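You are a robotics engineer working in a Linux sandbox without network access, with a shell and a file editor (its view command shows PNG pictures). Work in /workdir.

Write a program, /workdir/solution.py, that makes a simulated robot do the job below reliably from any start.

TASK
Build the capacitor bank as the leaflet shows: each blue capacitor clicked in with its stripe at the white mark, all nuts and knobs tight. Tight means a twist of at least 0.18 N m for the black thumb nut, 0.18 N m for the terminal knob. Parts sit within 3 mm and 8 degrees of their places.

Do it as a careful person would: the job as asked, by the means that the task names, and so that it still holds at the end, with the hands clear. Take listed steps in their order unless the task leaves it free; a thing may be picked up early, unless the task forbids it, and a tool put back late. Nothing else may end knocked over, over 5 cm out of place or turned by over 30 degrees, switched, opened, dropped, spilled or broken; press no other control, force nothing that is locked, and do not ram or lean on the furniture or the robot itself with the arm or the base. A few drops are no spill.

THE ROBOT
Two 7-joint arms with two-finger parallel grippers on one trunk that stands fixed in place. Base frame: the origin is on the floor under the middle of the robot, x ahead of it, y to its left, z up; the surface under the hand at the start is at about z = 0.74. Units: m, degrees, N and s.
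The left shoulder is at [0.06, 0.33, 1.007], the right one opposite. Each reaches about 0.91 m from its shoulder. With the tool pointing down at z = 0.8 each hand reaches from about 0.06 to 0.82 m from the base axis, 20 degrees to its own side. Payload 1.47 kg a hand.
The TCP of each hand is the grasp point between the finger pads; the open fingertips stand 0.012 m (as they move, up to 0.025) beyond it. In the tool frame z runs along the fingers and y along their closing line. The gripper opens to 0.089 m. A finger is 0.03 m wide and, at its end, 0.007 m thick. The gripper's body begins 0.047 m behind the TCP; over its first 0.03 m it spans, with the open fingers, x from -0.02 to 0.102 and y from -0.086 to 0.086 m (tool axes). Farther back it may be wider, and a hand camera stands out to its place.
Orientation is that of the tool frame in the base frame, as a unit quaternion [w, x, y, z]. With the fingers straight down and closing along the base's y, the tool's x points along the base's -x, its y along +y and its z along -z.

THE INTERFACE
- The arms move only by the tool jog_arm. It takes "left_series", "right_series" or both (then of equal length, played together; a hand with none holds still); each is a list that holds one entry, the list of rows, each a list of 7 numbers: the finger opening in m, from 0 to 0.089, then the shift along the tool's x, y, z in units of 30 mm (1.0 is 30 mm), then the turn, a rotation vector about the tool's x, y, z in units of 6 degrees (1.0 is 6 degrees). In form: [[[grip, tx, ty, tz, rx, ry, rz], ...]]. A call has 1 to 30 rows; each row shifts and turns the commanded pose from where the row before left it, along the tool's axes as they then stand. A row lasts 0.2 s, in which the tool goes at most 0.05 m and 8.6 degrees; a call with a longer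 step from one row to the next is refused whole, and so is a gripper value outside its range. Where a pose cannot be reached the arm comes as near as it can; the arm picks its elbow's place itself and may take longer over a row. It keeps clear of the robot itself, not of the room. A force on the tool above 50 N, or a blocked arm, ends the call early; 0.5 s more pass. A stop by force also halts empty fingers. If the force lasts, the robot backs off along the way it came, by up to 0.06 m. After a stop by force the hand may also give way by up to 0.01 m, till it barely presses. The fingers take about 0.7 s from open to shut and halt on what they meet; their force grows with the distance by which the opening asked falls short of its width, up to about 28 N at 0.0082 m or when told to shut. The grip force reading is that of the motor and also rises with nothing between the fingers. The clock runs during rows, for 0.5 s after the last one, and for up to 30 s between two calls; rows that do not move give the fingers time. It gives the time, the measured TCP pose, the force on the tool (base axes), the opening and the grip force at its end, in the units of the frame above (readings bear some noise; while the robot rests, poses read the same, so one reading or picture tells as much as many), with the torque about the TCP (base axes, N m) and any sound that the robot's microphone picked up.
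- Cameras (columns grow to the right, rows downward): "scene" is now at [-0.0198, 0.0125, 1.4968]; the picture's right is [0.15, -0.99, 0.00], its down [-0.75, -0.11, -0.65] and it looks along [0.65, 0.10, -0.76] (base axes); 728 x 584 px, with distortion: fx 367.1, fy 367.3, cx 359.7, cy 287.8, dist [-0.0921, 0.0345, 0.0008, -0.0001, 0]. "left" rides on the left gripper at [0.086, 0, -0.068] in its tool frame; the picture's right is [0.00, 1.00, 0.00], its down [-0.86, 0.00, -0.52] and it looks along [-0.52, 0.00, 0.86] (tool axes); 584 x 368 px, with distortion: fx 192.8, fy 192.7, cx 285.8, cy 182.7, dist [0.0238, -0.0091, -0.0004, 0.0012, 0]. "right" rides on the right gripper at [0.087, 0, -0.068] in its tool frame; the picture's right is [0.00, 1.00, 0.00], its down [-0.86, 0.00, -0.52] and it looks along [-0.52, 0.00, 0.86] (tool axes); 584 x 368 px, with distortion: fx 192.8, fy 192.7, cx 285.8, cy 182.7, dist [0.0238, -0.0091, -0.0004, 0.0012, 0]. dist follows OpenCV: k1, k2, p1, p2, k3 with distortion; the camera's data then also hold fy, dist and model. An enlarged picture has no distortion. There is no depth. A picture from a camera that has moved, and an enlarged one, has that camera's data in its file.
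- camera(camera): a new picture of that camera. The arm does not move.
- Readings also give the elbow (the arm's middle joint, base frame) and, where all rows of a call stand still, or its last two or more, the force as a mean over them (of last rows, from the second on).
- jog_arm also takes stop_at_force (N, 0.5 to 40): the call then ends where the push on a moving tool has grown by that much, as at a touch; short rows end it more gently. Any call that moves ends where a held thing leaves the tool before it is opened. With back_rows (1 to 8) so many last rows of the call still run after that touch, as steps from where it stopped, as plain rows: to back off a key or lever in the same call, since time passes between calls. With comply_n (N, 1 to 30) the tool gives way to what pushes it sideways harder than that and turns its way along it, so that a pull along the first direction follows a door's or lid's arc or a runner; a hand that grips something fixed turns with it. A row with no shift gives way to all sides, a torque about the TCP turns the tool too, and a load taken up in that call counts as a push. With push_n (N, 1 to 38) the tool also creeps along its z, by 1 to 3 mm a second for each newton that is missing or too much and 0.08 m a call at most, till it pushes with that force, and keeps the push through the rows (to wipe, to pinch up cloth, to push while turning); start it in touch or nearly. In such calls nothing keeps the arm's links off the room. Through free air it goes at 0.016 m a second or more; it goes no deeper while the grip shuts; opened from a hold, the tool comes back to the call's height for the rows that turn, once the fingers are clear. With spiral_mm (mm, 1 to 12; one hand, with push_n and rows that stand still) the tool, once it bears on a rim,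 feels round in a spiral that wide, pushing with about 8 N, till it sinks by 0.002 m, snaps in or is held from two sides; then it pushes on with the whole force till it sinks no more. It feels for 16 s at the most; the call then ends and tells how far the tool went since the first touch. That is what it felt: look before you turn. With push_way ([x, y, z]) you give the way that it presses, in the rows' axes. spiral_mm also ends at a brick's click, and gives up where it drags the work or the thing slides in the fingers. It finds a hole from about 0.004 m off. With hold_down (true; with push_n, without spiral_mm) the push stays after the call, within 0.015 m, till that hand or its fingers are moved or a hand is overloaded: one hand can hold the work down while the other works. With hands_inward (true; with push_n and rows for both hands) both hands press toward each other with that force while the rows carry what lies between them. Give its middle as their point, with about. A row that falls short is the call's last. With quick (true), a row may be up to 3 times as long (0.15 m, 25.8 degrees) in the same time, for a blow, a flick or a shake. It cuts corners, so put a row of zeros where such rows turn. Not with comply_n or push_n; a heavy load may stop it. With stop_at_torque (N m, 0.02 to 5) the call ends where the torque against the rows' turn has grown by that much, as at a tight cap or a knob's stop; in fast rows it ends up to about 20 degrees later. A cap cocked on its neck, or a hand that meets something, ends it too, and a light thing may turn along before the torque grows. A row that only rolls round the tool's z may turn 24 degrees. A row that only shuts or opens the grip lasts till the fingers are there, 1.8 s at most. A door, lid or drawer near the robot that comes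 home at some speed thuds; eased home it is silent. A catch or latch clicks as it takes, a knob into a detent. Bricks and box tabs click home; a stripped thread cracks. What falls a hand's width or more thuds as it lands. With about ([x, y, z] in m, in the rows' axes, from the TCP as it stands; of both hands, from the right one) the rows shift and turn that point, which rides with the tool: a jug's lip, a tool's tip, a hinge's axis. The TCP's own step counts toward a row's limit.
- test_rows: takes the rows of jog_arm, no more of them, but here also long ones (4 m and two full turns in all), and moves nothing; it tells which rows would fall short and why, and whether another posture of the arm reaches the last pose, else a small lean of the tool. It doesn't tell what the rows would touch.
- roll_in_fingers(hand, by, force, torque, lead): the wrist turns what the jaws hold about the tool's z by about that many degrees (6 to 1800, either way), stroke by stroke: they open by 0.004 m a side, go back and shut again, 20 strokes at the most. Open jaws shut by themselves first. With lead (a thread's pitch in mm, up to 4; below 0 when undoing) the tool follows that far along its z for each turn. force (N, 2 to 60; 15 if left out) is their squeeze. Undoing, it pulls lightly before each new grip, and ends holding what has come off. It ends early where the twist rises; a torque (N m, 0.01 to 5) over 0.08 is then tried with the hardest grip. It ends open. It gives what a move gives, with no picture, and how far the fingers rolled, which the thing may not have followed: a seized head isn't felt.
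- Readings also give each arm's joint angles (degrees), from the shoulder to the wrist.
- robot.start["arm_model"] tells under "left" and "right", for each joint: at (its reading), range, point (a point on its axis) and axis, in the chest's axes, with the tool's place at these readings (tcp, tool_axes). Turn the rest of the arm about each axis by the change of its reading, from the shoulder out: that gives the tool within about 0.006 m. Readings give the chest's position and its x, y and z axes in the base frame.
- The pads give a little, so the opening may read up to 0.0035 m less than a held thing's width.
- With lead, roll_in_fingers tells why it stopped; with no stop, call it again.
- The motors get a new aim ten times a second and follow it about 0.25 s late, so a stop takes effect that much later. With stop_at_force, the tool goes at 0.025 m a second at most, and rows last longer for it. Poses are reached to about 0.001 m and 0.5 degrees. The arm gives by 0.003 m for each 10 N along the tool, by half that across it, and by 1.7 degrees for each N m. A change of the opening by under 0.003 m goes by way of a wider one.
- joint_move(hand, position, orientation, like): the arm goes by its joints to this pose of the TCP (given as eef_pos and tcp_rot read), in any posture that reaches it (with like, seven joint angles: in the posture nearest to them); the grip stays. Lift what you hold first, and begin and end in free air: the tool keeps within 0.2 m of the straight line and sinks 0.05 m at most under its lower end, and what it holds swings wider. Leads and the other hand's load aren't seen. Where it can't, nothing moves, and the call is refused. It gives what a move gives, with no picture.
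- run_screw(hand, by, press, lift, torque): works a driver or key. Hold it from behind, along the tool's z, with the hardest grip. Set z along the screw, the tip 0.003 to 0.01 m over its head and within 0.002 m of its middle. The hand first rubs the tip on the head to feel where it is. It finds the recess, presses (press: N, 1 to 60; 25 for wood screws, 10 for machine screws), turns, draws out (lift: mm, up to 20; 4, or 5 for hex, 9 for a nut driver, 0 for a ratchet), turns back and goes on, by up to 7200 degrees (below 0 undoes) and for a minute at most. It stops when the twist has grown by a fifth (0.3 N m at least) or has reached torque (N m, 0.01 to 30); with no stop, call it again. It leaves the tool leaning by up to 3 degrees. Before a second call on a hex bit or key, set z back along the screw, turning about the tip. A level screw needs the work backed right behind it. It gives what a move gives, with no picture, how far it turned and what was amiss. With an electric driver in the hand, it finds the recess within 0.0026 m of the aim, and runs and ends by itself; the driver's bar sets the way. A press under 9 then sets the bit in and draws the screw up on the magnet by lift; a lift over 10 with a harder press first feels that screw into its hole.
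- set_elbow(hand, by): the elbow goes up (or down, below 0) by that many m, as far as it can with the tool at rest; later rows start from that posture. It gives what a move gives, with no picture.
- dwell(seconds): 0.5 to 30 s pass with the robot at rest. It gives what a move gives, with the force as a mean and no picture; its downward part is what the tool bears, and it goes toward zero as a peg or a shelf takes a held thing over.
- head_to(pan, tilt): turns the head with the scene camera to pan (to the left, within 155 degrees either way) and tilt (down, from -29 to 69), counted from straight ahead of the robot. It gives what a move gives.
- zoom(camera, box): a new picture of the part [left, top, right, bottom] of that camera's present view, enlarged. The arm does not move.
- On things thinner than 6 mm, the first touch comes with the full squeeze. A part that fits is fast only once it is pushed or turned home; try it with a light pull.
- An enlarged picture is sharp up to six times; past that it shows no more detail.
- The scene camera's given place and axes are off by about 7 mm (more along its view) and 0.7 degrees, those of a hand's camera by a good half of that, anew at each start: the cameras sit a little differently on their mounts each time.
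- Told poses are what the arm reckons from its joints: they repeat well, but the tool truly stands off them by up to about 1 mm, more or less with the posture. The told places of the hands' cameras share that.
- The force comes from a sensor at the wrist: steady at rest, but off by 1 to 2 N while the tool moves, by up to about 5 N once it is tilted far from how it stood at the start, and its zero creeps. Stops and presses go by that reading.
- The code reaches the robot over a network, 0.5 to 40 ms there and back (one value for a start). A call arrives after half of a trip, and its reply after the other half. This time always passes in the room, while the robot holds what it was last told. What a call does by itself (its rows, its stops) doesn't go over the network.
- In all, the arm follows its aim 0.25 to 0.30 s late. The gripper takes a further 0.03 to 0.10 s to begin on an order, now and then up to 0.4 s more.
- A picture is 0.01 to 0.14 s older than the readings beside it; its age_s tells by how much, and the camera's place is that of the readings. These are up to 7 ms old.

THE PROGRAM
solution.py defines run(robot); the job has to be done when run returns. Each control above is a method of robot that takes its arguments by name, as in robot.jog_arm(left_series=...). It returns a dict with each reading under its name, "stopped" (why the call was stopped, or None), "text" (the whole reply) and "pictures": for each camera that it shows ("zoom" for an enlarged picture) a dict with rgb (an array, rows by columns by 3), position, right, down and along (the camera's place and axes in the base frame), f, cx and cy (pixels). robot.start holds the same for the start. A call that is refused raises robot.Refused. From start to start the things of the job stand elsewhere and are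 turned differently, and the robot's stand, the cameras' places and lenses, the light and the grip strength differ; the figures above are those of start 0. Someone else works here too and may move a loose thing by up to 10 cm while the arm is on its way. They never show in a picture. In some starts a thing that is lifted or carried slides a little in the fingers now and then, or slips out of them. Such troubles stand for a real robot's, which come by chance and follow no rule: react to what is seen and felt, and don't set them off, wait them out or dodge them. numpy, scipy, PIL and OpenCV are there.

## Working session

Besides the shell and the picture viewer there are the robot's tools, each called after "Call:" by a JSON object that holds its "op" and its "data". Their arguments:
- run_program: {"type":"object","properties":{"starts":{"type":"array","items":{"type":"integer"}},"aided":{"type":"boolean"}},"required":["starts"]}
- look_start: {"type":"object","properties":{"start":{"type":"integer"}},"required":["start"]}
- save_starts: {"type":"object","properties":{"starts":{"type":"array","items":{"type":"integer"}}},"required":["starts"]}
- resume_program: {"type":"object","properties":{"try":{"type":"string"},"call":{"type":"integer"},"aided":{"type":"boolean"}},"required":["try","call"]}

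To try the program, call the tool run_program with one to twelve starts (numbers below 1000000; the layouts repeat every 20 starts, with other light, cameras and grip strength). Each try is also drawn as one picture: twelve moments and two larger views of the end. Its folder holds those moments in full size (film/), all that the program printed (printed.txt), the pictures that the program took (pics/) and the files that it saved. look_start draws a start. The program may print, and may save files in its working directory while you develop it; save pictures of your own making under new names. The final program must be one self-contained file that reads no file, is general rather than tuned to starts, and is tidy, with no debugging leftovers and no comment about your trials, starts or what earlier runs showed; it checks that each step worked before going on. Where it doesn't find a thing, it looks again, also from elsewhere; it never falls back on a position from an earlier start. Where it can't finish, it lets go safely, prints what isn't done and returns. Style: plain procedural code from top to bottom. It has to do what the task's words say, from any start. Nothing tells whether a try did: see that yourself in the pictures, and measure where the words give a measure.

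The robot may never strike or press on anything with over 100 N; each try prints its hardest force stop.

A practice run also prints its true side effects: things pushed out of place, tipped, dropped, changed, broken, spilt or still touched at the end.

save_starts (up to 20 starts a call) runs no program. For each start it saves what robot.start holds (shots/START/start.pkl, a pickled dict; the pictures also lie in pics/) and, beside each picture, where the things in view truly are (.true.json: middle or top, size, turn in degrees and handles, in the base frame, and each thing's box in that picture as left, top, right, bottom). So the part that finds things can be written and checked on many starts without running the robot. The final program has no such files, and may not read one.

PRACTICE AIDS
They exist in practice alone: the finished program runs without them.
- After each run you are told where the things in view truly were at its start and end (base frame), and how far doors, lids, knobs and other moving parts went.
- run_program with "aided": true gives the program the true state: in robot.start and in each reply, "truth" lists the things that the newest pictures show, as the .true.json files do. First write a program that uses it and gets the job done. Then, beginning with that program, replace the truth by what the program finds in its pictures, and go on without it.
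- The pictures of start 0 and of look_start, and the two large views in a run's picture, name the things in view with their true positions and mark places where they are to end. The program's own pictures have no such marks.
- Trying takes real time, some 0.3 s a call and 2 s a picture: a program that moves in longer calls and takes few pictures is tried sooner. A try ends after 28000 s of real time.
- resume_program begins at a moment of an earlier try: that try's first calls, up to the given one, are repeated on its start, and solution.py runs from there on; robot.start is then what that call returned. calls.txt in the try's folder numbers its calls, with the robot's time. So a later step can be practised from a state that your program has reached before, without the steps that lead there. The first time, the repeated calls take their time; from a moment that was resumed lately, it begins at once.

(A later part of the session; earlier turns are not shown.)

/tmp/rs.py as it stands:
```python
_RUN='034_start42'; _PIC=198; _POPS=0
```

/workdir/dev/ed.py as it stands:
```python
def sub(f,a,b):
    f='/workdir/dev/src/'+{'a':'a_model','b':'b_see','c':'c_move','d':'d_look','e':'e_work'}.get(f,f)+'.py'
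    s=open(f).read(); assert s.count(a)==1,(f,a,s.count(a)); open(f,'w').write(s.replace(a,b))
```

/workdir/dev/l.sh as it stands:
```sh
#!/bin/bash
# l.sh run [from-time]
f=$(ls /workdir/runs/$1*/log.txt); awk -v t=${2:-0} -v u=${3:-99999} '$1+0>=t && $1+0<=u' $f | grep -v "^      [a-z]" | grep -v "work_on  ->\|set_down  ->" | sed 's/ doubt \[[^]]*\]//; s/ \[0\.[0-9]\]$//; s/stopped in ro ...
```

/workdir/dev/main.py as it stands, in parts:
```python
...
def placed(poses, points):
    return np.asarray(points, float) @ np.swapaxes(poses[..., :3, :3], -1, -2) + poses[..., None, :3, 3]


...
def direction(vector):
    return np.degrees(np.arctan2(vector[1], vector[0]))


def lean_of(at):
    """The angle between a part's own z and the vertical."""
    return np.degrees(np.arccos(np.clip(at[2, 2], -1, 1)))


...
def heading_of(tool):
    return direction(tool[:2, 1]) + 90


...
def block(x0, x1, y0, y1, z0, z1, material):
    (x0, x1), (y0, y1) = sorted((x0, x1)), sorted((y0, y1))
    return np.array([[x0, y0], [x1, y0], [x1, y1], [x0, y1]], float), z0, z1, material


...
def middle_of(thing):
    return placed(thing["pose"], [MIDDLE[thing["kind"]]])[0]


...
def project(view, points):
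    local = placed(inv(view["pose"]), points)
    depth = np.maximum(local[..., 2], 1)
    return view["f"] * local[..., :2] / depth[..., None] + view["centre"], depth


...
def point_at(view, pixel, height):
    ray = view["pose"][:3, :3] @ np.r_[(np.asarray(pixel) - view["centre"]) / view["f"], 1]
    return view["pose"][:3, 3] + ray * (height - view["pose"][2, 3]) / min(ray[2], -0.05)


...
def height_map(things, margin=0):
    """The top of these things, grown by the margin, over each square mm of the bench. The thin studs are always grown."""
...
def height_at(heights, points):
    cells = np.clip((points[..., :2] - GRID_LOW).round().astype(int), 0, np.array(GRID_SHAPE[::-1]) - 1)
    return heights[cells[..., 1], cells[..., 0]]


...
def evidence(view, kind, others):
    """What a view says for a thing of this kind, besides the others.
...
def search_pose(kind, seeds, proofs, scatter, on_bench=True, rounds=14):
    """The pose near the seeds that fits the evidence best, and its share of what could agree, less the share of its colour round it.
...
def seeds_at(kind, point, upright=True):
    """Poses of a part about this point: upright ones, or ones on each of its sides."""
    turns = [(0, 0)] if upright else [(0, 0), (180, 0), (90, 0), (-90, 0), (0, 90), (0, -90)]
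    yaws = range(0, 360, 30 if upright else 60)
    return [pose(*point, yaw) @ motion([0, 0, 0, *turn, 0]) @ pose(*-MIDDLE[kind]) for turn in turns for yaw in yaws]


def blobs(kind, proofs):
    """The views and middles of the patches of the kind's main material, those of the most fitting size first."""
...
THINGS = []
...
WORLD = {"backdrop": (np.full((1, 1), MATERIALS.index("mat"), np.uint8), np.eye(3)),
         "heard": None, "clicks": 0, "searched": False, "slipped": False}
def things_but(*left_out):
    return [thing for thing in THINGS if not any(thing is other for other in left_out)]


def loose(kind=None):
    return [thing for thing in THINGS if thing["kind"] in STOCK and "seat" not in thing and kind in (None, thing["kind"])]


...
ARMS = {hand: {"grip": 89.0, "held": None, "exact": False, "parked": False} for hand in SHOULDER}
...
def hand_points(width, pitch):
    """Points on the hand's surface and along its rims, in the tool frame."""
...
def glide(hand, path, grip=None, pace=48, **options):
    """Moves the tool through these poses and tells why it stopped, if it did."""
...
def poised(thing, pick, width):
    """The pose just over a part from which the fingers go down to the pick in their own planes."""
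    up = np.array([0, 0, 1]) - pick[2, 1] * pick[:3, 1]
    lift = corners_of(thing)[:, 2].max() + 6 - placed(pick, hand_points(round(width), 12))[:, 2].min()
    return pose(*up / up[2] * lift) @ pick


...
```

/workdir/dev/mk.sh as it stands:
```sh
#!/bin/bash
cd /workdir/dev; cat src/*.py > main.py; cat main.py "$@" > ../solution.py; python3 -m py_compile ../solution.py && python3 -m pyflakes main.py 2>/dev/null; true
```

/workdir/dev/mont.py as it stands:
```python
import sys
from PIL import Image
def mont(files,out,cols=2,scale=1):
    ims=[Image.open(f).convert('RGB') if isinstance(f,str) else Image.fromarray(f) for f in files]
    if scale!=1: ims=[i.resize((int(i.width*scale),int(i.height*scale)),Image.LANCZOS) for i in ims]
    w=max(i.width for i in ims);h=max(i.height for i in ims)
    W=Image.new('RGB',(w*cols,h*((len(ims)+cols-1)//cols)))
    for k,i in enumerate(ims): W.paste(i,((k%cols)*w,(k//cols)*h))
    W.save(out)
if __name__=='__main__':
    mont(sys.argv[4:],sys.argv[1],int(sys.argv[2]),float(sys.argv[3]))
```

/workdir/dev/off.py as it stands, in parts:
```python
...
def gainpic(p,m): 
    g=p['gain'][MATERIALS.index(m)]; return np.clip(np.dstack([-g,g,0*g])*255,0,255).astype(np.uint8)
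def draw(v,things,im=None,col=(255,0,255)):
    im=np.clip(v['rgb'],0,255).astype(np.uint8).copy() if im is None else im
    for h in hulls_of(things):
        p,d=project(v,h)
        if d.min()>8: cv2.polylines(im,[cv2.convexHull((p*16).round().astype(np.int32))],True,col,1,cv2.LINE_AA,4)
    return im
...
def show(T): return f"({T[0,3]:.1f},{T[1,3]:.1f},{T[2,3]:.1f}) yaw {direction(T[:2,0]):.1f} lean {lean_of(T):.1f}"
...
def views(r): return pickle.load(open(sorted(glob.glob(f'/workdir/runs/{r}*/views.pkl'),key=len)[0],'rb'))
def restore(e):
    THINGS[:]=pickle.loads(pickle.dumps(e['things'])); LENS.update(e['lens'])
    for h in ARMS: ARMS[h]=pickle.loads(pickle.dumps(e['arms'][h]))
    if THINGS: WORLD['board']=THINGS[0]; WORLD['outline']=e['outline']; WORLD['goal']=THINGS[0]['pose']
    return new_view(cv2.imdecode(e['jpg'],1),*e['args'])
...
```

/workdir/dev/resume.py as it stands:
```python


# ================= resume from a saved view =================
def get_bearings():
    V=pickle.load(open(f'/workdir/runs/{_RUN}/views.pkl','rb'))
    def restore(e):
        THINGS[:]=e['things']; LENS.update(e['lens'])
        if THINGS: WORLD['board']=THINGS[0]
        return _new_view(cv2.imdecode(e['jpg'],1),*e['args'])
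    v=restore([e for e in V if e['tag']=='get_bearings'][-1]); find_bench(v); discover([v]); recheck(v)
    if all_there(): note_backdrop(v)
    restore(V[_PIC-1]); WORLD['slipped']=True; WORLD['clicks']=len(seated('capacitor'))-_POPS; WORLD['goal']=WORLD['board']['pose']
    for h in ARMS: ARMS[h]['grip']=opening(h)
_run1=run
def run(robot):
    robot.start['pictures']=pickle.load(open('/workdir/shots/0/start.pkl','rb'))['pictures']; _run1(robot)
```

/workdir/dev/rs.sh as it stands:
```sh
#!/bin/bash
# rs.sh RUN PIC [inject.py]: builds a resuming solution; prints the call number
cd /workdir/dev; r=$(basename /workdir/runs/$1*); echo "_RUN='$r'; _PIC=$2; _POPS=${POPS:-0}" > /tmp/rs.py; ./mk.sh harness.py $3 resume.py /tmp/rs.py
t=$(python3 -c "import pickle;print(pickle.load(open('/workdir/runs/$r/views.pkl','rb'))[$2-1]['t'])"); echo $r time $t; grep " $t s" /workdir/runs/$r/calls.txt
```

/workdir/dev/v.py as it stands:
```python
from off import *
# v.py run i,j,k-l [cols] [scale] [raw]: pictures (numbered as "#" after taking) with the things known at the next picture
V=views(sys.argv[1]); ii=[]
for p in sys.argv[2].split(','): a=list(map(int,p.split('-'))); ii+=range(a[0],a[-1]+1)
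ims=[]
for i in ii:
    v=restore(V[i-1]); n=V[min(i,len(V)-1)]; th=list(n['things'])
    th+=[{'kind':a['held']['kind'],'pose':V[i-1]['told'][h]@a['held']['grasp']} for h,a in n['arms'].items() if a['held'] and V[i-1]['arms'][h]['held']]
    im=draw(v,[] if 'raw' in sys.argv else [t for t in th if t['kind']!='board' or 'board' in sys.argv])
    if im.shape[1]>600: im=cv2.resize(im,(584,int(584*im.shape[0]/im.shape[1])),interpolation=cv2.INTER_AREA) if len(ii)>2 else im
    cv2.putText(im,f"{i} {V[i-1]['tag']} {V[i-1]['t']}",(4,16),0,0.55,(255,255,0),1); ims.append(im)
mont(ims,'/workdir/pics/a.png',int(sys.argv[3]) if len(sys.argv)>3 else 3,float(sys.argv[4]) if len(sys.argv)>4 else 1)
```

```bash
cd /workdir/dev; ./rs.sh 034_start47 127; ./rs.sh 034_start42 198
```

```text
034_start47 time 932.6
503 932.6 s joint_move
034_start42 time 1751.0
880 1751.0 s joint_move
881 1751.0 s zoom
```

Call:
{"op": "resume_program", "data": {"try": "034_start42", "call": 881, "aided": true}}

```text
start 42: the program ran to its end; ended at 2877 s after 740 calls; force stops 0; side effects: none; picture: runs/037_start42/film.png
truly, at the start (base frame, m): link board middle [0.647, -0.085, 0.781], turned -92.0 degrees; hold-down strap middle [0.46, -0.258, 0.745], turned 104.0 degrees; sleeved bus bar middle [0.504, 0.217, 0.757], turned 140.0 degrees; sleeved bus bar middle [0.521, 0.112, 0.757], turned 83.0 degrees; snubber capacitor middle [0.57, -0.354, 0.757], turned 89.0 degrees; link capacitor middle [0.702, 0.083, 0.765], turned -88.0 degrees; link capacitor middle [0.711, 0.19, 0.765], turned -71.0 degrees; link capacitor middle [0.726, 0.274, 0.765], turned 94.0 degrees; link capacitor middle [0.488, -0.015, 0.765], turned 96.0 degrees; link capacitor middle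 [0.651, 0.221, 0.765], turned -78.0 degrees; link capacitor middle [0.565, 0.35, 0.765], turned -152.0 degrees; black thumb nut middle [0.671, -0.254, 0.748], turned -60.0 degrees; terminal knob middle [0.744, -0.45, 0.751], turned -144.0 degrees; black thumb nut middle [0.739, -0.256, 0.748], turned -79.0 degrees; terminal knob middle [0.653, -0.34, 0.751], turned -39.0 degrees
truly, at the end (base frame, m): link board middle [0.625, -0.099, 0.781], turned -93.0 degrees; hold-down strap middle [0.651, -0.101, 0.809], turned 87.0 degrees; sleeved bus bar middle [0.56, -0.024, 0.791], turned 87.0 degrees; sleeved bus bar middle [0.554, -0.168, 0.791], turned -93.0 degrees; snubber capacitor middle [0.557, -0.095, 0.772], turned -93.0 degrees; link capacitor middle [0.679, -0.154, 0.779], turned -93.0 degrees; link capacitor middle [0.682, -0.102, 0.779], turned -93.0 degrees; link capacitor middle [0.684, -0.05, 0.779], turned -93.0 degrees; link capacitor middle [0.617, -0.151, 0.779], turned -93.0 degrees; link capacitor middle [0.62, -0.099, 0.779], turned -93.0 degrees; link capacitor middle [0.622, -0.047, 0.779], turned -92.0 degrees; black thumb nut middle [0.655, -0.008, 0.822], turned -17.0 degrees; terminal knob middle [0.559, -0.053, 0.791], turned -137.0 degrees; black thumb nut middle [0.647, -0.192, 0.822], turned 111.0 degrees; terminal knob middle [0.593, -0.124, 0.769], turned 142.0 degrees
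Setback: no grip frees the blue knob
Setback: no grip frees the blue knob
Setback: no grip frees the blue knob
given up
sim 2877.2 pics 278
```

```bash
cd /workdir/dev; ./l.sh 037_start42 1790 2000 | grep -v "joint_move\|sight_board\|discover [0-9] *$\|discover [0-9]* *\[\|work_on\|search_bench\|> shift\|anyhow" | cut -c1-170 | head -40; python3 v.py 037_start42 5-7 3
```

```text
 1790.8 #  7 inspect right blue knob(588.4,-126.6,40.2|-90.6,150.5) None -> True  TRUTH d=[0.8, -1.1, 1.2] dyaw=122.4 tilt=155 share 0.66
 1790.8 #  7 > nudge blue knob(588.4,-126.6,40.2|-90.6,150.5)
 1790.8 #  7 nudge  -> None 
 1790.8 #  7 SETBACK no grip frees the blue knob
 1811.6 #  8 survey  -> None {'blue knob': 1}
 1823.5 # 10 discover 2 blue knob(586.3,-129.2,41.2|-43.7,130.4) TRUTH d=[0.9, -1.6, 4.8] dyaw=169.3 tilt=155
 1839.1 # 14 inspect right blue knob(588.2,-126.5,39.9|-10.4,149.1) None -> True  TRUTH d=[0.8, -0.9, 1.1] dyaw=-157.4 tilt=155 share 0.71
 1839.1 # 14 > nudge blue knob(588.2,-126.5,39.9|-10.4,149.1)
 1858.5 # 14    jog F5 at (588.8,-85.2,60.3|-92.5,179.9) F=[-0.5, 0.3, -1.2] w=0.0 
 1860.6 # 14    jog F8 at (587.4,-111.8,63.4|-92.4,179.7) F=[-1.1, 1.6, 2.3] w=0.0 touch
 1861.4 # 14 nudge  -> None  [1.1]
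 1861.4 # 14 SETBACK no grip frees the blue knob
 1881.8 # 18 survey  -> None {'blue knob': 1}
 1893.8 # 20 discover 2 blue knob(586.6,-130.4,41.3|-158.7,134.7) TRUTH d=[-0.2, -1.2, 4.3] dyaw=59.3 tilt=156
 1907.8 # 24 inspect right blue knob(588.1,-128.5,39.7|68.5,147.2) None -> True  TRUTH d=[0, -0.8, 1.2] dyaw=-73.5 tilt=156 share 0.62
 1907.8 # 24 > nudge blue knob(588.1,-128.5,39.7|68.5,147.2)
 1907.8 # 24 nudge  -> None 
 1907.8 # 24 SETBACK no grip frees the blue knob
 1929.4 # 25 survey  -> None {'blue knob': 1}
 1973.9 # 34 survey  -> None {'blue knob': 1}
```

View /workdir/pics/a.png

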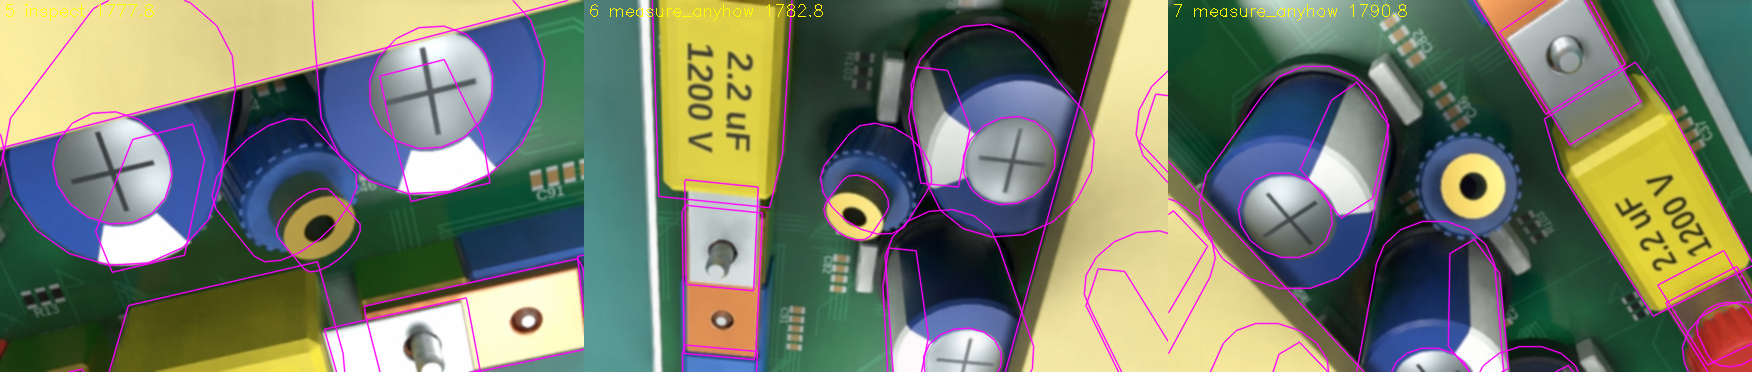

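```bash
cd /workdir/dev; cat > /tmp/e.py <<'E'
from ed import sub
sub('e','''    for heading, tilt in itertools.product(range(0, 360, 10), range(-20, 61, 10)):''','''    for heading, tilt in itertools.product(board_headings(10), range(-20, 61, 10)):''')
sub('e','''    ways = direction(WORLD["board"]["pose"][:2, 0]) + np.arange(0, 360, 15)
    for way, turn, tilt, aside, lift in itertools.product(ways, ''','''    for way, turn, tilt, aside, lift in itertools.product(board_headings(15), ''')
sub('e','''def plucking_options(thing):''','''def board_headings(pitch):
    """Headings all round, with those along the lanes between the board's parts among them."""
    return direction(WORLD["board"]["pose"][:2, 0]) + np.arange(0, 360, pitch)


def plucking_options(thing):''')
E
PYTHONPATH=. python3 /tmp/e.py; cat > t15.py <<'E'
from off import *
r,i,kind=sys.argv[1],int(sys.argv[2]),sys.argv[3]
V=views(r); v=restore(V[i]); 
if not loose(kind): v=restore(V[i-1])
t=loose(kind)[-1]; print(show(t['pose'])); others=things_but(t); H=height_map(others,0)
L=inv(THINGS[0]['pose']); print(placed(L,[middle_of(t)]))
for pl in (plucking_options,):
    o=pl(t); R=[]
    for h,w,g,*_ in o:
        if h=='left': continue
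        P=hand_points(round(w+5),4); pick=t['pose']@g; a=[]
        for T in (pick,poised(t,pick,w)):
            W=placed(T,P); d=W[:,2]-height_at(H,W); a.append((d.min().round(1),P[d.argmin()].round(),placed(L,W[d.argmin()][None])[0].round()))
        R.append((min(a[0][0],a[1][0]),h,round(w),round(heading_of(L@pick)),round(180-lean_of(pick)),(L@pick)[:3,3].round(),a[0]))
    for r in sorted(R,key=lambda r:-r[0])[:8]: print(*r)
E
python3 t15.py 034_start42 202 "blue knob"
```

```text
(588.6,-129.5,39.7) yaw 93.7 lean 143.2
[[ 25.49 -30.99  30.58]]
0.9 right 29 90 0 [ 23. -38.  49.] (np.float64(0.9), array([ 11., -20.,  24.]), array([  3., -27.,  25.]))
-1.1 right 29 90 0 [ 23. -38.  47.] (np.float64(-1.1), array([ 11., -20.,  24.]), array([  3., -27.,  23.]))
-3.1 right 29 90 0 [ 23. -38.  45.] (np.float64(-3.1), array([ 11., -20.,  24.]), array([  3., -27.,  21.]))
-5.1 right 29 90 0 [ 23. -38.  43.] (np.float64(-5.1), array([ 11., -20.,  24.]), array([  3., -27.,  19.]))
-14.3 right 22 120 60 [ 34. -48.  55.] (np.float64(-14.3), array([-15., -20.,  14.]), array([ 14., -55.,  35.]))
-17.2 right 29 -90 10 [ 23. -42.  48.] (np.float64(-17.2), array([15., 17., 13.]), array([  6., -55.,  32.]))
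-17.4 right 29 90 20 [ 23. -37.  51.] (np.float64(-17.4), array([-11., -20.,  24.]), array([  3., -56.,  32.]))
-17.4 right 14 -30 20 [ 27. -32.  65.] (np.float64(-17.4), array([-15., -16.,  25.]), array([16., -6., 47.]))
```

```bash
cd /workdir/dev; ./rs.sh 034_start42 198
```

```text
034_start42 time 1751.0
880 1751.0 s joint_move
881 1751.0 s zoom
```

Call:
{"op": "resume_program", "data": {"try": "034_start42", "call": 881, "aided": true}}

```text
start 42: the program ran to its end; ended at 2082 s after 106 calls; force stops 0; side effects: none; picture: runs/038_start42/film.png
truly, at the start (base frame, m): link board middle [0.647, -0.085, 0.781], turned -92.0 degrees; hold-down strap middle [0.46, -0.258, 0.745], turned 104.0 degrees; sleeved bus bar middle [0.504, 0.217, 0.757], turned 140.0 degrees; sleeved bus bar middle [0.521, 0.112, 0.757], turned 83.0 degrees; snubber capacitor middle [0.57, -0.354, 0.757], turned 89.0 degrees; link capacitor middle [0.702, 0.083, 0.765], turned -88.0 degrees; link capacitor middle [0.711, 0.19, 0.765], turned -71.0 degrees; link capacitor middle [0.726, 0.274, 0.765], turned 94.0 degrees; link capacitor middle [0.488, -0.015, 0.765], turned 96.0 degrees; link capacitor middle [0.651, 0.221, 0.765], turned -78.0 degrees; link capacitor middle [0.565, 0.35, 0.765], turned -152.0 degrees; black thumb nut middle [0.671, -0.254, 0.748], turned -60.0 degrees; terminal knob middle [0.744, -0.45, 0.751], turned -144.0 degrees; black thumb nut middle [0.739, -0.256, 0.748], turned -79.0 degrees; terminal knob middle [0.653, -0.34, 0.751], turned -39.0 degrees
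truly, at the end (base frame, m): link board middle [0.625, -0.1, 0.781], turned -92.0 degrees; hold-down strap middle [0.65, -0.102, 0.809], turned 87.0 degrees; sleeved bus bar middle [0.56, -0.025, 0.791], turned 87.0 degrees; sleeved bus bar middle [0.554, -0.169, 0.791], turned -93.0 degrees; snubber capacitor middle [0.557, -0.096, 0.772], turned -93.0 degrees; link capacitor middle [0.679, -0.154, 0.779], turned -93.0 degrees; link capacitor middle [0.681, -0.102, 0.779], turned -93.0 degrees; link capacitor middle [0.684, -0.05, 0.779], turned -93.0 degrees; link capacitor middle [0.617, -0.151, 0.779], turned -93.0 degrees; link capacitor middle [0.62, -0.099, 0.779], turned -93.0 degrees; link capacitor middle [0.622, -0.048, 0.779], turned -92.0 degrees; black thumb nut middle [0.654, -0.009, 0.822], turned -17.0 degrees; terminal knob middle [0.558, -0.054, 0.791], turned -137.0 degrees; black thumb nut middle [0.647, -0.193, 0.822], turned 111.0 degrees; terminal knob middle [0.555, -0.14, 0.791], turned 42.0 degrees
The capacitor bank is built.
sim 2081.5 pics 23
```

```bash
cd /workdir/dev; ./l.sh 038_start42 1790 2100 | grep -v "joint_move\|sight_board\|discover [0-9] *$\|discover [0-9]* *\[\|work_on\|search_bench\|> shift\|anyhow" | cut -c1-170 | head -30; ./rs.sh 034_start47 127; grep -n " 93[0-9]\.[0-9] s" ../runs/034_start47/calls.txt
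```

```text
 1790.8 #  7 inspect right blue knob(588.4,-126.4,40.6|89.2,150.2) None -> True  TRUTH d=[0.8, -0.9, 1.7] dyaw=-57.8 tilt=155 share 0.75
 1790.8 #  7 arm_agrees right [(584.9,-121.5,119.7|177.5,180),(584.9,-121.5,59.7|177.5,180),(575,-350,105.3|100,180),(575,-350,45.3|100,180)] -> True 
 1815.9 #  7    jog F5 at (585.2,-121.5,59.6|177.3,179.8) F=[-0.5, 0.3, -1.0] w=27.6 
 1816.8 #  7 take right blue knob(588.4,-126.4,40.6|89.2,150.2) (11.2,2.8,-16.4|-88.3,29.8) 22.76 5 -> None w=15.2
 1816.8 #  7 > set_down right (575,-350,45.3|100,180)
 1822.9 #  7    jog F3 at (574.8,-349.7,45.7|100,179.6) F=[-0.4, 0.1, -0.3] w=15.2 
 1825.1 #  7    jog_arm {'push_n': 3} at (575.2,-349.7,45.6|100,179.6) F=[-1.4, 0.2, 2.9] w=15.2 
 1828.0 #  7 shift  -> None  [11.7]
 1843.9 # 11 inspect right blue knob(579.4,-359.4,23.6|15.2,176.5) None -> True  TRUTH d=[1, -0.8, 1.2] dyaw=-51.8 tilt=180 share 0.00
 1843.9 # 11 arm_agrees right [(572.6,-347.9,87.4|-59.3,123.5),(572.6,-347.9,27.4|-59.3,123.5),(575,-350,92.3|0,165),(575,-350,32.3|0,165)] -> True 
 1851.2 # 11    jog F5 at (572.5,-347.9,26.8|-59.1,123.6) F=[0.4, -0.1, -2.2] w=42.0 
 1852.4 # 11 take right blue knob(579.4,-359.4,23.6|15.2,176.5) (-3.6,-13.1,-3|74.5,60) 26.00 16 -> None w=25.6
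 1852.4 # 11 > set_down right (575,-350,32.3|0,165)
 1857.9 # 11    jog F3 at (574.6,-350,32|0.1,165.3) F=[-0.4, 0.6, -1.3] w=25.6 
 1860.1 # 11    jog_arm {'push_n': 3} at (574.9,-349.9,31.6|0.1,165.4) F=[-0.3, 0.5, 2.4] w=25.6 
 1863.1 # 11 shift  -> None 
 1875.3 # 15 inspect right blue knob(581.2,-353.3,12.6|-91.2,88.2) None -> True  TRUTH d=[0.8, -1.1, -0.0] dyaw=179.8 tilt=90 share 0.70
 1875.3 # 15 arm_agrees right [(549.8,-352.8,86.6|-1,121.8),(549.8,-352.8,26.6|-1,121.8),(550,-350,91.8|0,150),(550,-350,31.8|0,150)] -> True 
 1884.7 # 15    jog F5 at (549.2,-352.7,26.1|-1,121.7) F=[-1.1, 0.1, -1.4] w=42.4 
 1885.9 # 15 take right blue knob(581.2,-353.3,12.6|-91.2,88.2) (-1.6,12.9,31.8|97.1,150) 26.00 16 -> None w=25.2
 1885.9 # 15 > set_down right (550,-350,31.8|0,150)
 1892.1 # 15    jog F3 at (549.8,-350.4,32.8|-0,150.3) F=[-0.2, 0.3, -0.9] w=25.2 
 1894.3 # 15    jog_arm {'push_n': 3} at (549.1,-350.4,31.9|-0.2,150.3) F=[-0.1, 0.4, 3.0] w=25.2 
 1897.3 # 15 shift  -> None 
 1899.2 # 17 inspect right blue knob(536.3,-351.3,0|-91.4,0) -17.21 -> True  TRUTH d=[0.3, -0.3, 0.4] dyaw=-136.4 tilt=0 share 0.64
 1903.4 # 17    jog F5 at (535.6,-350.8,32.3|8.7,179.9) F=[-0.6, 0.5, -1.1] w=40.0 
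 1904.3 # 17 take right blue knob(536.3,-351.3,0|-91.4,0) (0,0,32.4|100,180) 26 14 -> None w=25.6
 1907.5 # 18 measure_held right 1 -> True [-1.5, -0.4, 32.1, 0.3, -0.4, 100.1]best 0.64 TRUTH d=[0.2, -1.4, 0.1] dyaw=-136.2 tilt=0
 1909.2 # 19    home_in off [0.1, -0.47] miss [0.4, -0.27, -0.7]
 1910.6 # 19    jog F4 at (554.1,-139.3,77.1|37.3,179.7) F=[-0.5, -0.1, -1.1] w=25.6 touch
034_start47 time 932.6
503 932.6 s joint_move
501:501 930.3 s jog_arm
502:502 931.7 s joint_move
503:503 932.6 s joint_move
504:504 932.7 s zoom
505:505 939.5 s jog_arm
```

Call:
{"op": "resume_program", "data": {"try": "034_start47", "call": 504, "aided": true}}

```text
start 47: the program ran to its end; ended at 2085 s after 441 calls; force stops 0; side effects: none; picture: runs/039_start47/film.png
truly, at the start (base frame, m): link board middle [0.589, 0.055, 0.781], turned -92.0 degrees; hold-down strap middle [0.412, 0.121, 0.745], turned -75.0 degrees; sleeved bus bar middle [0.437, 0.35, 0.757], turned 119.0 degrees; sleeved bus bar middle [0.421, -0.355, 0.757], turned 65.0 degrees; snubber capacitor middle [0.492, -0.153, 0.757], turned 70.0 degrees; link capacitor middle [0.635, 0.237, 0.765], turned -20.0 degrees; link capacitor middle [0.757, 0.358, 0.765], turned 56.0 degrees; link capacitor middle [0.665, 0.363, 0.765], turned 116.0 degrees; link capacitor middle [0.474, 0.267, 0.765], turned -113.0 degrees; link capacitor middle [0.587, 0.321, 0.765], turned -88.0 degrees; link capacitor middle [0.639, 0.453, 0.765], turned -77.0 degrees; black thumb nut middle [0.582, -0.096, 0.748], turned -8.0 degrees; terminal knob middle [0.77, -0.299, 0.751], turned -43.0 degrees; black thumb nut middle [0.582, -0.142, 0.748], turned -2.0 degrees; terminal knob middle [0.589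, -0.222, 0.751], turned 17.0 degrees
truly, at the end (base frame, m): link board middle [0.589, 0.049, 0.781], turned -92.0 degrees; hold-down strap middle [0.615, 0.048, 0.809], turned -92.0 degrees; sleeved bus bar middle [0.524, 0.123, 0.791], turned 88.0 degrees; sleeved bus bar middle [0.519, -0.022, 0.791], turned -91.0 degrees; snubber capacitor middle [0.521, 0.051, 0.772], turned -92.0 degrees; link capacitor middle [0.644, -0.005, 0.779], turned -92.0 degrees; link capacitor middle [0.585, 0.101, 0.779], turned -92.0 degrees; link capacitor middle [0.646, 0.047, 0.779], turned -92.0 degrees; link capacitor middle [0.582, -0.003, 0.779], turned -92.0 degrees; link capacitor middle [0.584, 0.049, 0.779], turned -92.0 degrees; link capacitor middle [0.647, 0.099, 0.779], turned -92.0 degrees; black thumb nut middle [0.618, 0.14, 0.822], turned -12.0 degrees; terminal knob middle [0.522, 0.094, 0.791], turned -14.0 degrees; black thumb nut middle [0.612, -0.044, 0.822], turned -75.0 degrees; terminal knob middle [0.52, 0.008, 0.791], turned 11.0 degrees
Setback: no grip frees the nut
Setback: the nut sits badly in the fingers
The capacitor bank is built.
sim 2084.7 pics 121
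```

```bash
cd /workdir/dev; ./l.sh 039_start47 930 1200 | grep -v "joint_move\|sight_board\|discover [0-9] *$\|discover [0-9]* *\[\|work_on\|search_bench\|> shift\|anyhow" | cut -c1-170 | head -24
```

```text
  932.7 #  0 discover 1 strap(412.5,122.6,0|-74.6,0) TRUTH d=[-203.5, 73.6, -64.0] dyaw=17.4 tilt=0 snubber(492.7,-153.1,0|-111.7,0) TRUTH d=[0.7, -0.1, -0.0] dyaw=178.3 
  945.7 #  1 survey  -> None {'nut': 1}
  954.9 #  2 discover 1 nut(825.8,191.2,12.7|180,88.2) TRUTH d=[207.9, 58.2, -69.0] dyaw=-168.0 tilt=0
  971.6 #  6 inspect left nut(831.1,196.9,23.5|-161.2,102.1) None -> False  TRUTH d=[213.2, 63.7, -60.2] dyaw=-149.2 tilt=0 share 0.76
  978.7 #  7 survey  -> None {'nut': 1}
  986.1 #  8 discover 1 nut(821.3,191.7,12.8|7.5,89.3) TRUTH d=[203, 58.7, -69.1] dyaw=19.5 tilt=0
 1002.3 # 12 inspect left nut(831.6,197.1,22.8|171.6,101) None -> False  TRUTH d=[213.7, 64, -60.7] dyaw=-176.4 tilt=0 share 0.70
 1011.0 # 13 survey  -> None {'nut': 1}
 1022.3 # 15 discover 2 nut(761.5,-20.4,0|-91.8,0) TRUTH d=[0.5, 0.6, -3.0] dyaw=144.2 tilt=26
 1038.9 # 19 inspect left nut(760.3,-27.6,5|143.4,42.3) None -> True  TRUTH d=[-0.9, -1.2, -0.0] dyaw=19.4 tilt=26 share 0.16
 1038.9 # 19 > nudge nut(760.3,-27.6,5|143.4,42.3)
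 1054.0 # 19    jog F5 at (743.1,13.2,30|-2.1,150) F=[-0.7, -1.4, -2.3] w=0.0 
 1058.6 # 19    jog F8 at (740.8,-66.6,30.8|-2.1,150) F=[-1, -1.4, -2.6] w=0.0 
 1059.4 # 19 nudge  -> None  [1.0]
 1059.4 # 19 SETBACK no grip frees the nut
 1062.2 # 20 discover 1 nut(759.4,-85.6,0|-26.4,0) TRUTH d=[-1.6, 1.4, -3.0] dyaw=-152.4 tilt=43
 1072.9 # 24 inspect left nut(759.1,-93.4,5.1|-103.1,42.7) None -> True  TRUTH d=[-1.5, -1, -0.0] dyaw=130.9 tilt=43 share 0.21
 1072.9 # 24 arm_agrees left [(748.5,-85.9,88.9|-1.9,140),(748.5,-85.9,28.9|-1.9,140),(675,-150,102.8|-76.8,122),(675,-150,42.8|-76.8,122)] -> True 
 1082.2 # 24    jog F5 at (748.7,-86,28.9|-2.1,140) F=[-1.1, -1.6, -3.4] w=38.4 
 1084.0 # 24 take left nut(759.1,-93.4,5.1|-103.1,42.7) (12.4,-9.8,22|68.1,122.9) 26.29 12 -> None w=26.4
 1084.0 # 24 > set_down left (675,-150,42.8|-76.8,122)
 1089.0 # 24    jog F3 at (675.5,-149.4,42.7|-77.1,121.9) F=[-1.3, -2.2, -4.1] w=25.6 
 1091.2 # 24    jog_arm {'push_n': 3} at (685.7,-152.7,35.3|-77.2,121.9) F=[-1.2, -2.1, -4.7] w=25.6 
 1093.4 # 24    jog_arm {'push_n': 3} at (691.3,-154,33.7|-77.2,121.9) F=[-3.8, -1.1, -0.9] w=25.6 
```

```bash
cd /workdir/dev; ./l.sh 039_start47 1090 1300 | grep -v "joint_move\|sight_board\|discover [0-9] *$\|discover [0-9]* *\[\|work_on\|search_bench\|> shift\|anyhow" | cut -c1-170 | head -24; grep -n "push_way" *.py ../runs/0[01]*/solution.py 2>/dev/null | head -3
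```

```text
 1091.2 # 24    jog_arm {'push_n': 3} at (685.7,-152.7,35.3|-77.2,121.9) F=[-1.2, -2.1, -4.7] w=25.6 
 1093.4 # 24    jog_arm {'push_n': 3} at (691.3,-154,33.7|-77.2,121.9) F=[-3.8, -1.1, -0.9] w=25.6 
 1095.6 # 24    jog_arm {'push_n': 3} at (691.6,-154.1,33.7|-77.2,121.9) F=[-5.2, -0.1, 0.5] w=25.6 
 1099.2 # 24 shift  -> None  [3.0]
 1105.0 # 25 recheck lost nut(707.4,-157.7,0|-146.3,0)
 1105.0 # 25 survey  -> None {'nut': 1}
 1105.0 # 26 survey  -> None {'nut': 1}
 1118.1 # 28 discover 2 nut(634.8,57.1,44.4|-103,71.4) TRUTH d=[24.1, -81.7, -35.1] dyaw=-91.0 tilt=0
 1132.5 # 32 inspect left nut(644.7,71.2,46.3|-45.2,75.6) None -> False  TRUTH d=[19.9, -73.6, -33.7] dyaw=-33.2 tilt=0 share 0.79
 1139.2 # 33 survey  -> None {'nut': 1}
 1150.5 # 35 discover 2 nut(638.8,73.3,38.6|19.4,71.2) TRUTH d=[23.8, -74.6, -40.8] dyaw=31.4 tilt=0
 1164.5 # 39 inspect left nut(644.3,75.5,44.3|91.2,84) None -> False  TRUTH d=[23.8, -73, -36.8] dyaw=103.2 tilt=0 share 0.77
 1172.8 # 40 survey  -> None {'nut': 1}
 1184.1 # 42 discover 2 nut(628.7,7.6,44.1|-87.1,90.7) TRUTH d=[18.6, -132.9, -38.0] dyaw=-75.1 tilt=0
 1198.0 # 46 inspect left nut(638.5,17.1,40.7|34.8,93.2) None -> False  TRUTH d=[25.5, -130.1, -41.8] dyaw=46.8 tilt=0 share 0.77
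 1204.6 # 47 survey  -> None {'nut': 1}
 1232.2 # 53 discover 2 nut(607.9,92.3,40.6|-48.5,107.1) TRUTH d=[-16.4, -53.1, -43.8] dyaw=-36.5 tilt=0
 1245.1 # 57 inspect left nut(591.8,99.4,38.7|-54,115) None -> False  TRUTH d=[-32.7, -44.8, -46.7] dyaw=-42.0 tilt=0 share 0.66
 1254.3 # 58 survey  -> None {'nut': 1} [1.0]
 1286.1 # 65 discover 3 nut(754.4,-195.7,11.2|-173.4,74.6) TRUTH d=[1.6, 2.7, 0.3] dyaw=-95.4 tilt=90
```

```bash
cd /workdir/dev; python3 - <<'E'
from off import *
V=views('039_start47'); ims=[]
for i in (25,26):
    v=restore(V[i-1]); THINGS[:]=[t for t in THINGS if not(t['kind']=='nut' and 'seat' not in t)]; WORLD['slipped']=True
    tr=[t for t in V[i-1]['truth'] if 'nut' in t['name']]; print(i,[(t['centre'],t['tilt']) for t in tr])
    p=evidence(v,'nut',THINGS); print([point_at(w,c,8).round() for w,c in blobs('nut',[p])][:8])
    at,sh=search_pose('nut',seeds_at('nut',(753,-198,13),False),[p],(8,8,6,15,15,15),True,18); print(show(at),sh)
    u=project(v,[(753,-198,13)])[0][0].astype(int); im=draw(v,THINGS); g=gainpic(p,'black')
    x0,y0=max(u[0]-146,0),max(u[1]-92,0)
    ims+=[cv2.resize(a[y0:y0+184,x0:x0+292],(584,368)) for a in (im,g)]
mont(ims,'/workdir/pics/a.png',2,1)
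E
```

```text
25 [([0.618, 0.141, 0.822], 0), ([0.757, -0.192, 0.753], 90)]
[array([500.,  91.,   8.]), array([597.,   9.,   8.]), array([600.,  64.,   8.]), array([409., 381.,   8.])]
(798.5,-206.1,1.1) yaw 71.5 lean 9.4 0.0
26 [([0.618, 0.141, 0.822], 0), ([0.757, -0.192, 0.753], 90)]
[array([500.,  91.,   8.]), array([597.,  10.,   8.]), array([599.,  63.,   8.]), array([409., 381.,   8.])]
(758.7,-194.6,9.7) yaw 106.8 lean 65.9 -0.017552655498947776
```

View /workdir/pics/a.png

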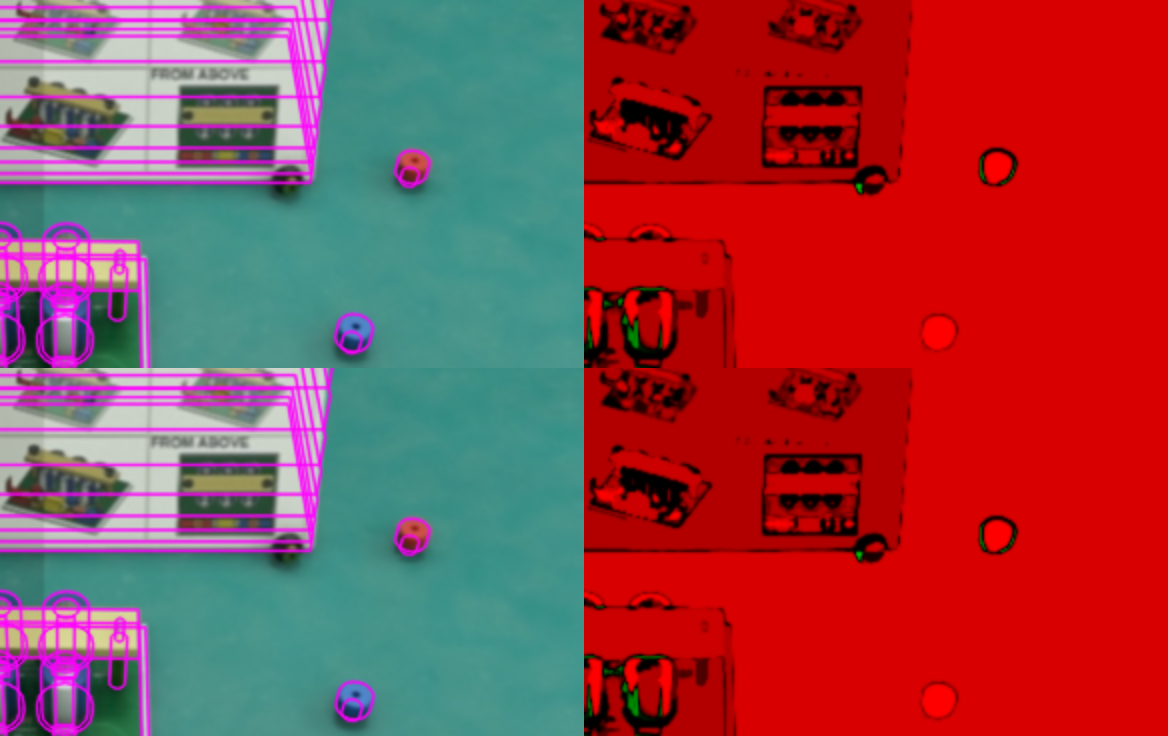

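```bash
cd /workdir/runs; python3 - <<'E'
import re,glob
for f in sorted(glob.glob('03[1-9]*/log.txt')):
    L=open(f).read().splitlines(); out=[]
    for i,l in enumerate(L):
        m=re.search(r"\{'stop_at_force': 3\} at \(([^|]*)\|[^,]*,([0-9.]+)\) F=\[([^]]*)\]",l)
        if m and float(m.group(2))<140:
            p0=[float(x) for x in m.group(1).split(',')]; n=0
            while i+n+1<len(L) and "push_n" in L[i+n+1]: n+=1
            p1=[float(x) for x in re.search(r"at \(([^|]*)\|",L[i+n]).group(1).split(',')]
            out.append(f"Fz{m.group(3).split(',')[2]} n{n} dxy{((p1[0]-p0[0])**2+(p1[1]-p0[1])**2)**.5:.0f} dz{p1[2]-p0[2]:.0f}")
    if out: print(f[:11],out[:5])
E
```

```text
031_start5/ ['Fz 2.1 n1 dxy0 dz-0', 'Fz 0.7 n3 dxy3 dz-2']
031_start6/ ['Fz -0.1 n3 dxy17 dz-10', 'Fz 1.1 n1 dxy1 dz0', 'Fz 1.3 n1 dxy1 dz-2']
032_start9/ ['Fz -2.2 n3 dxy1 dz-0']
033_start17 ['Fz 0.4 n1 dxy1 dz-0']
034_start40 ['Fz 2.9 n1 dxy0 dz-0']
034_start42 ['Fz 1.6 n1 dxy0 dz0']
034_start47 ['Fz -5.1 n3 dxy7 dz-1']
034_start50 ['Fz -0.1 n1 dxy3 dz-1']
034_start53 ['Fz 0.4 n1 dxy1 dz0']
034_start55 ['Fz -0.7 n1 dxy0 dz-0']
034_start56 ['Fz -0.3 n1 dxy3 dz-0', 'Fz 0.3 n1 dxy3 dz-1', 'Fz 0.3 n1 dxy1 dz-1', 'Fz 1.0 n1 dxy2 dz-0', 'Fz -0.1 n1 dxy2 dz-1']
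034_start57 ['Fz -0.5 n1 dxy1 dz-0']
034_start58 ['Fz -0.2 n1 dxy2 dz-1']
035_start57 ['Fz 0.7 n1 dxy0 dz-0']
039_start47 ['Fz -4.1 n3 dxy17 dz-9', 'Fz -0.6 n2 dxy3 dz-2', 'Fz -0.5 n1 dxy2 dz-2']
```

```bash
cd /workdir/dev; cat > /tmp/e.py <<'E'
from ed import sub
sub('a','''    "leaflet": [block(-210, 210, low / 2.75 - 96, 96 - low / 2.75, low, high, "print")''','''    "leaflet": [block(-210, 210, low / 2.75 - 96, 96 - low / 2.75, low, high, "print" if high > 20 else "white")''')
sub('e','''        glide(hand, [ARMS[hand]["aim"]] * 8, push_n=force)''','''        glide(hand, [ARMS[hand]["aim"]] * 8, push_n=force, push_way=(-ARMS[hand]["aim"][2, :3]).tolist())''')
E
PYTHONPATH=. python3 /tmp/e.py; ./mk.sh; (time python3 t2.py $(seq 0 19)) 2>&1 | tail -24 | cut -c1-200; sed -i 's/_SEED=0/_SEED=1/' inject.py; ./mk.sh harness.py inject.py
```

```text
{'strap': 0.97, 'snubber': 0.81, 'capacitor': 0.71, 'red bar': 0.73, 'blue bar': 0.78, 'red knob': 0.79, 'blue knob': 0.77, 'nut': 0.64}
10 True 5.4s off [12.7335 -2.3984] {} []
{'strap': 0.97, 'snubber': 0.78, 'capacitor': 0.77, 'red bar': 0.89, 'blue bar': 0.85, 'red knob': 0.8, 'blue knob': 0.75, 'nut': 0.61}
11 True 5.6s off [4.3969 4.7683] {} []
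{'strap': 0.95, 'snubber': 0.94, 'capacitor': 0.81, 'red bar': 0.84, 'blue bar': 0.82, 'red knob': 0.8, 'blue knob': 0.77, 'nut': 0.58}
12 True 5.1s off [0.3553 7.8765] {} []
{'strap': 0.97, 'snubber': 0.76, 'capacitor': 0.76, 'red bar': 0.87, 'blue bar': 0.85, 'red knob': 0.83, 'blue knob': 0.76, 'nut': 0.68}
13 True 5.2s off [11.2834  6.1079] {} []
{'strap': 0.98, 'snubber': 0.88, 'capacitor': 0.83, 'red bar': 0.88, 'red knob': 0.81, 'blue knob': 0.81, 'nut': 0.79, 'blue bar': 0.63}
14 True 5.4s off [13.4227  3.0378] {} []
{'strap': 0.95, 'snubber': 0.88, 'capacitor': 0.75, 'red bar': 0.86, 'blue bar': 0.8, 'red knob': 0.8, 'blue knob': 0.67, 'nut': 0.59}
15 True 5.5s off [1.4522 4.1411] {} []
{'strap': 0.93, 'snubber': 0.82, 'capacitor': 0.77, 'red bar': 0.87, 'blue bar': 0.85, 'red knob': 0.79, 'blue knob': 0.75, 'nut': 0.63}
16 True 5.4s off [0.515  5.5709] {} []
{'strap': 0.95, 'snubber': 0.86, 'capacitor': 0.75, 'red bar': 0.81, 'blue bar': 0.81, 'red knob': 0.77, 'blue knob': 0.74, 'nut': 0.51}
17 True 5.4s off [13.5104 -2.4339] {} []
{'strap': 0.96, 'snubber': 0.91, 'capacitor': 0.71, 'red bar': 0.79, 'blue bar': 0.79, 'red knob': 0.81, 'blue knob': 0.69, 'nut': 0.58}
18 True 5.1s off [-13.0385  -5.7618] {} []
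{'strap': 0.96, 'snubber': 0.86, 'capacitor': 0.76, 'red bar': 0.9, 'blue bar': 0.73, 'red knob': 0.83, 'nut': 0.74, 'blue knob': 0.68}
19 True 5.2s off [ 3.72   -2.4663] {} []

real	1m49.979s
user	1m38.072s
sys	0m22.984s
```

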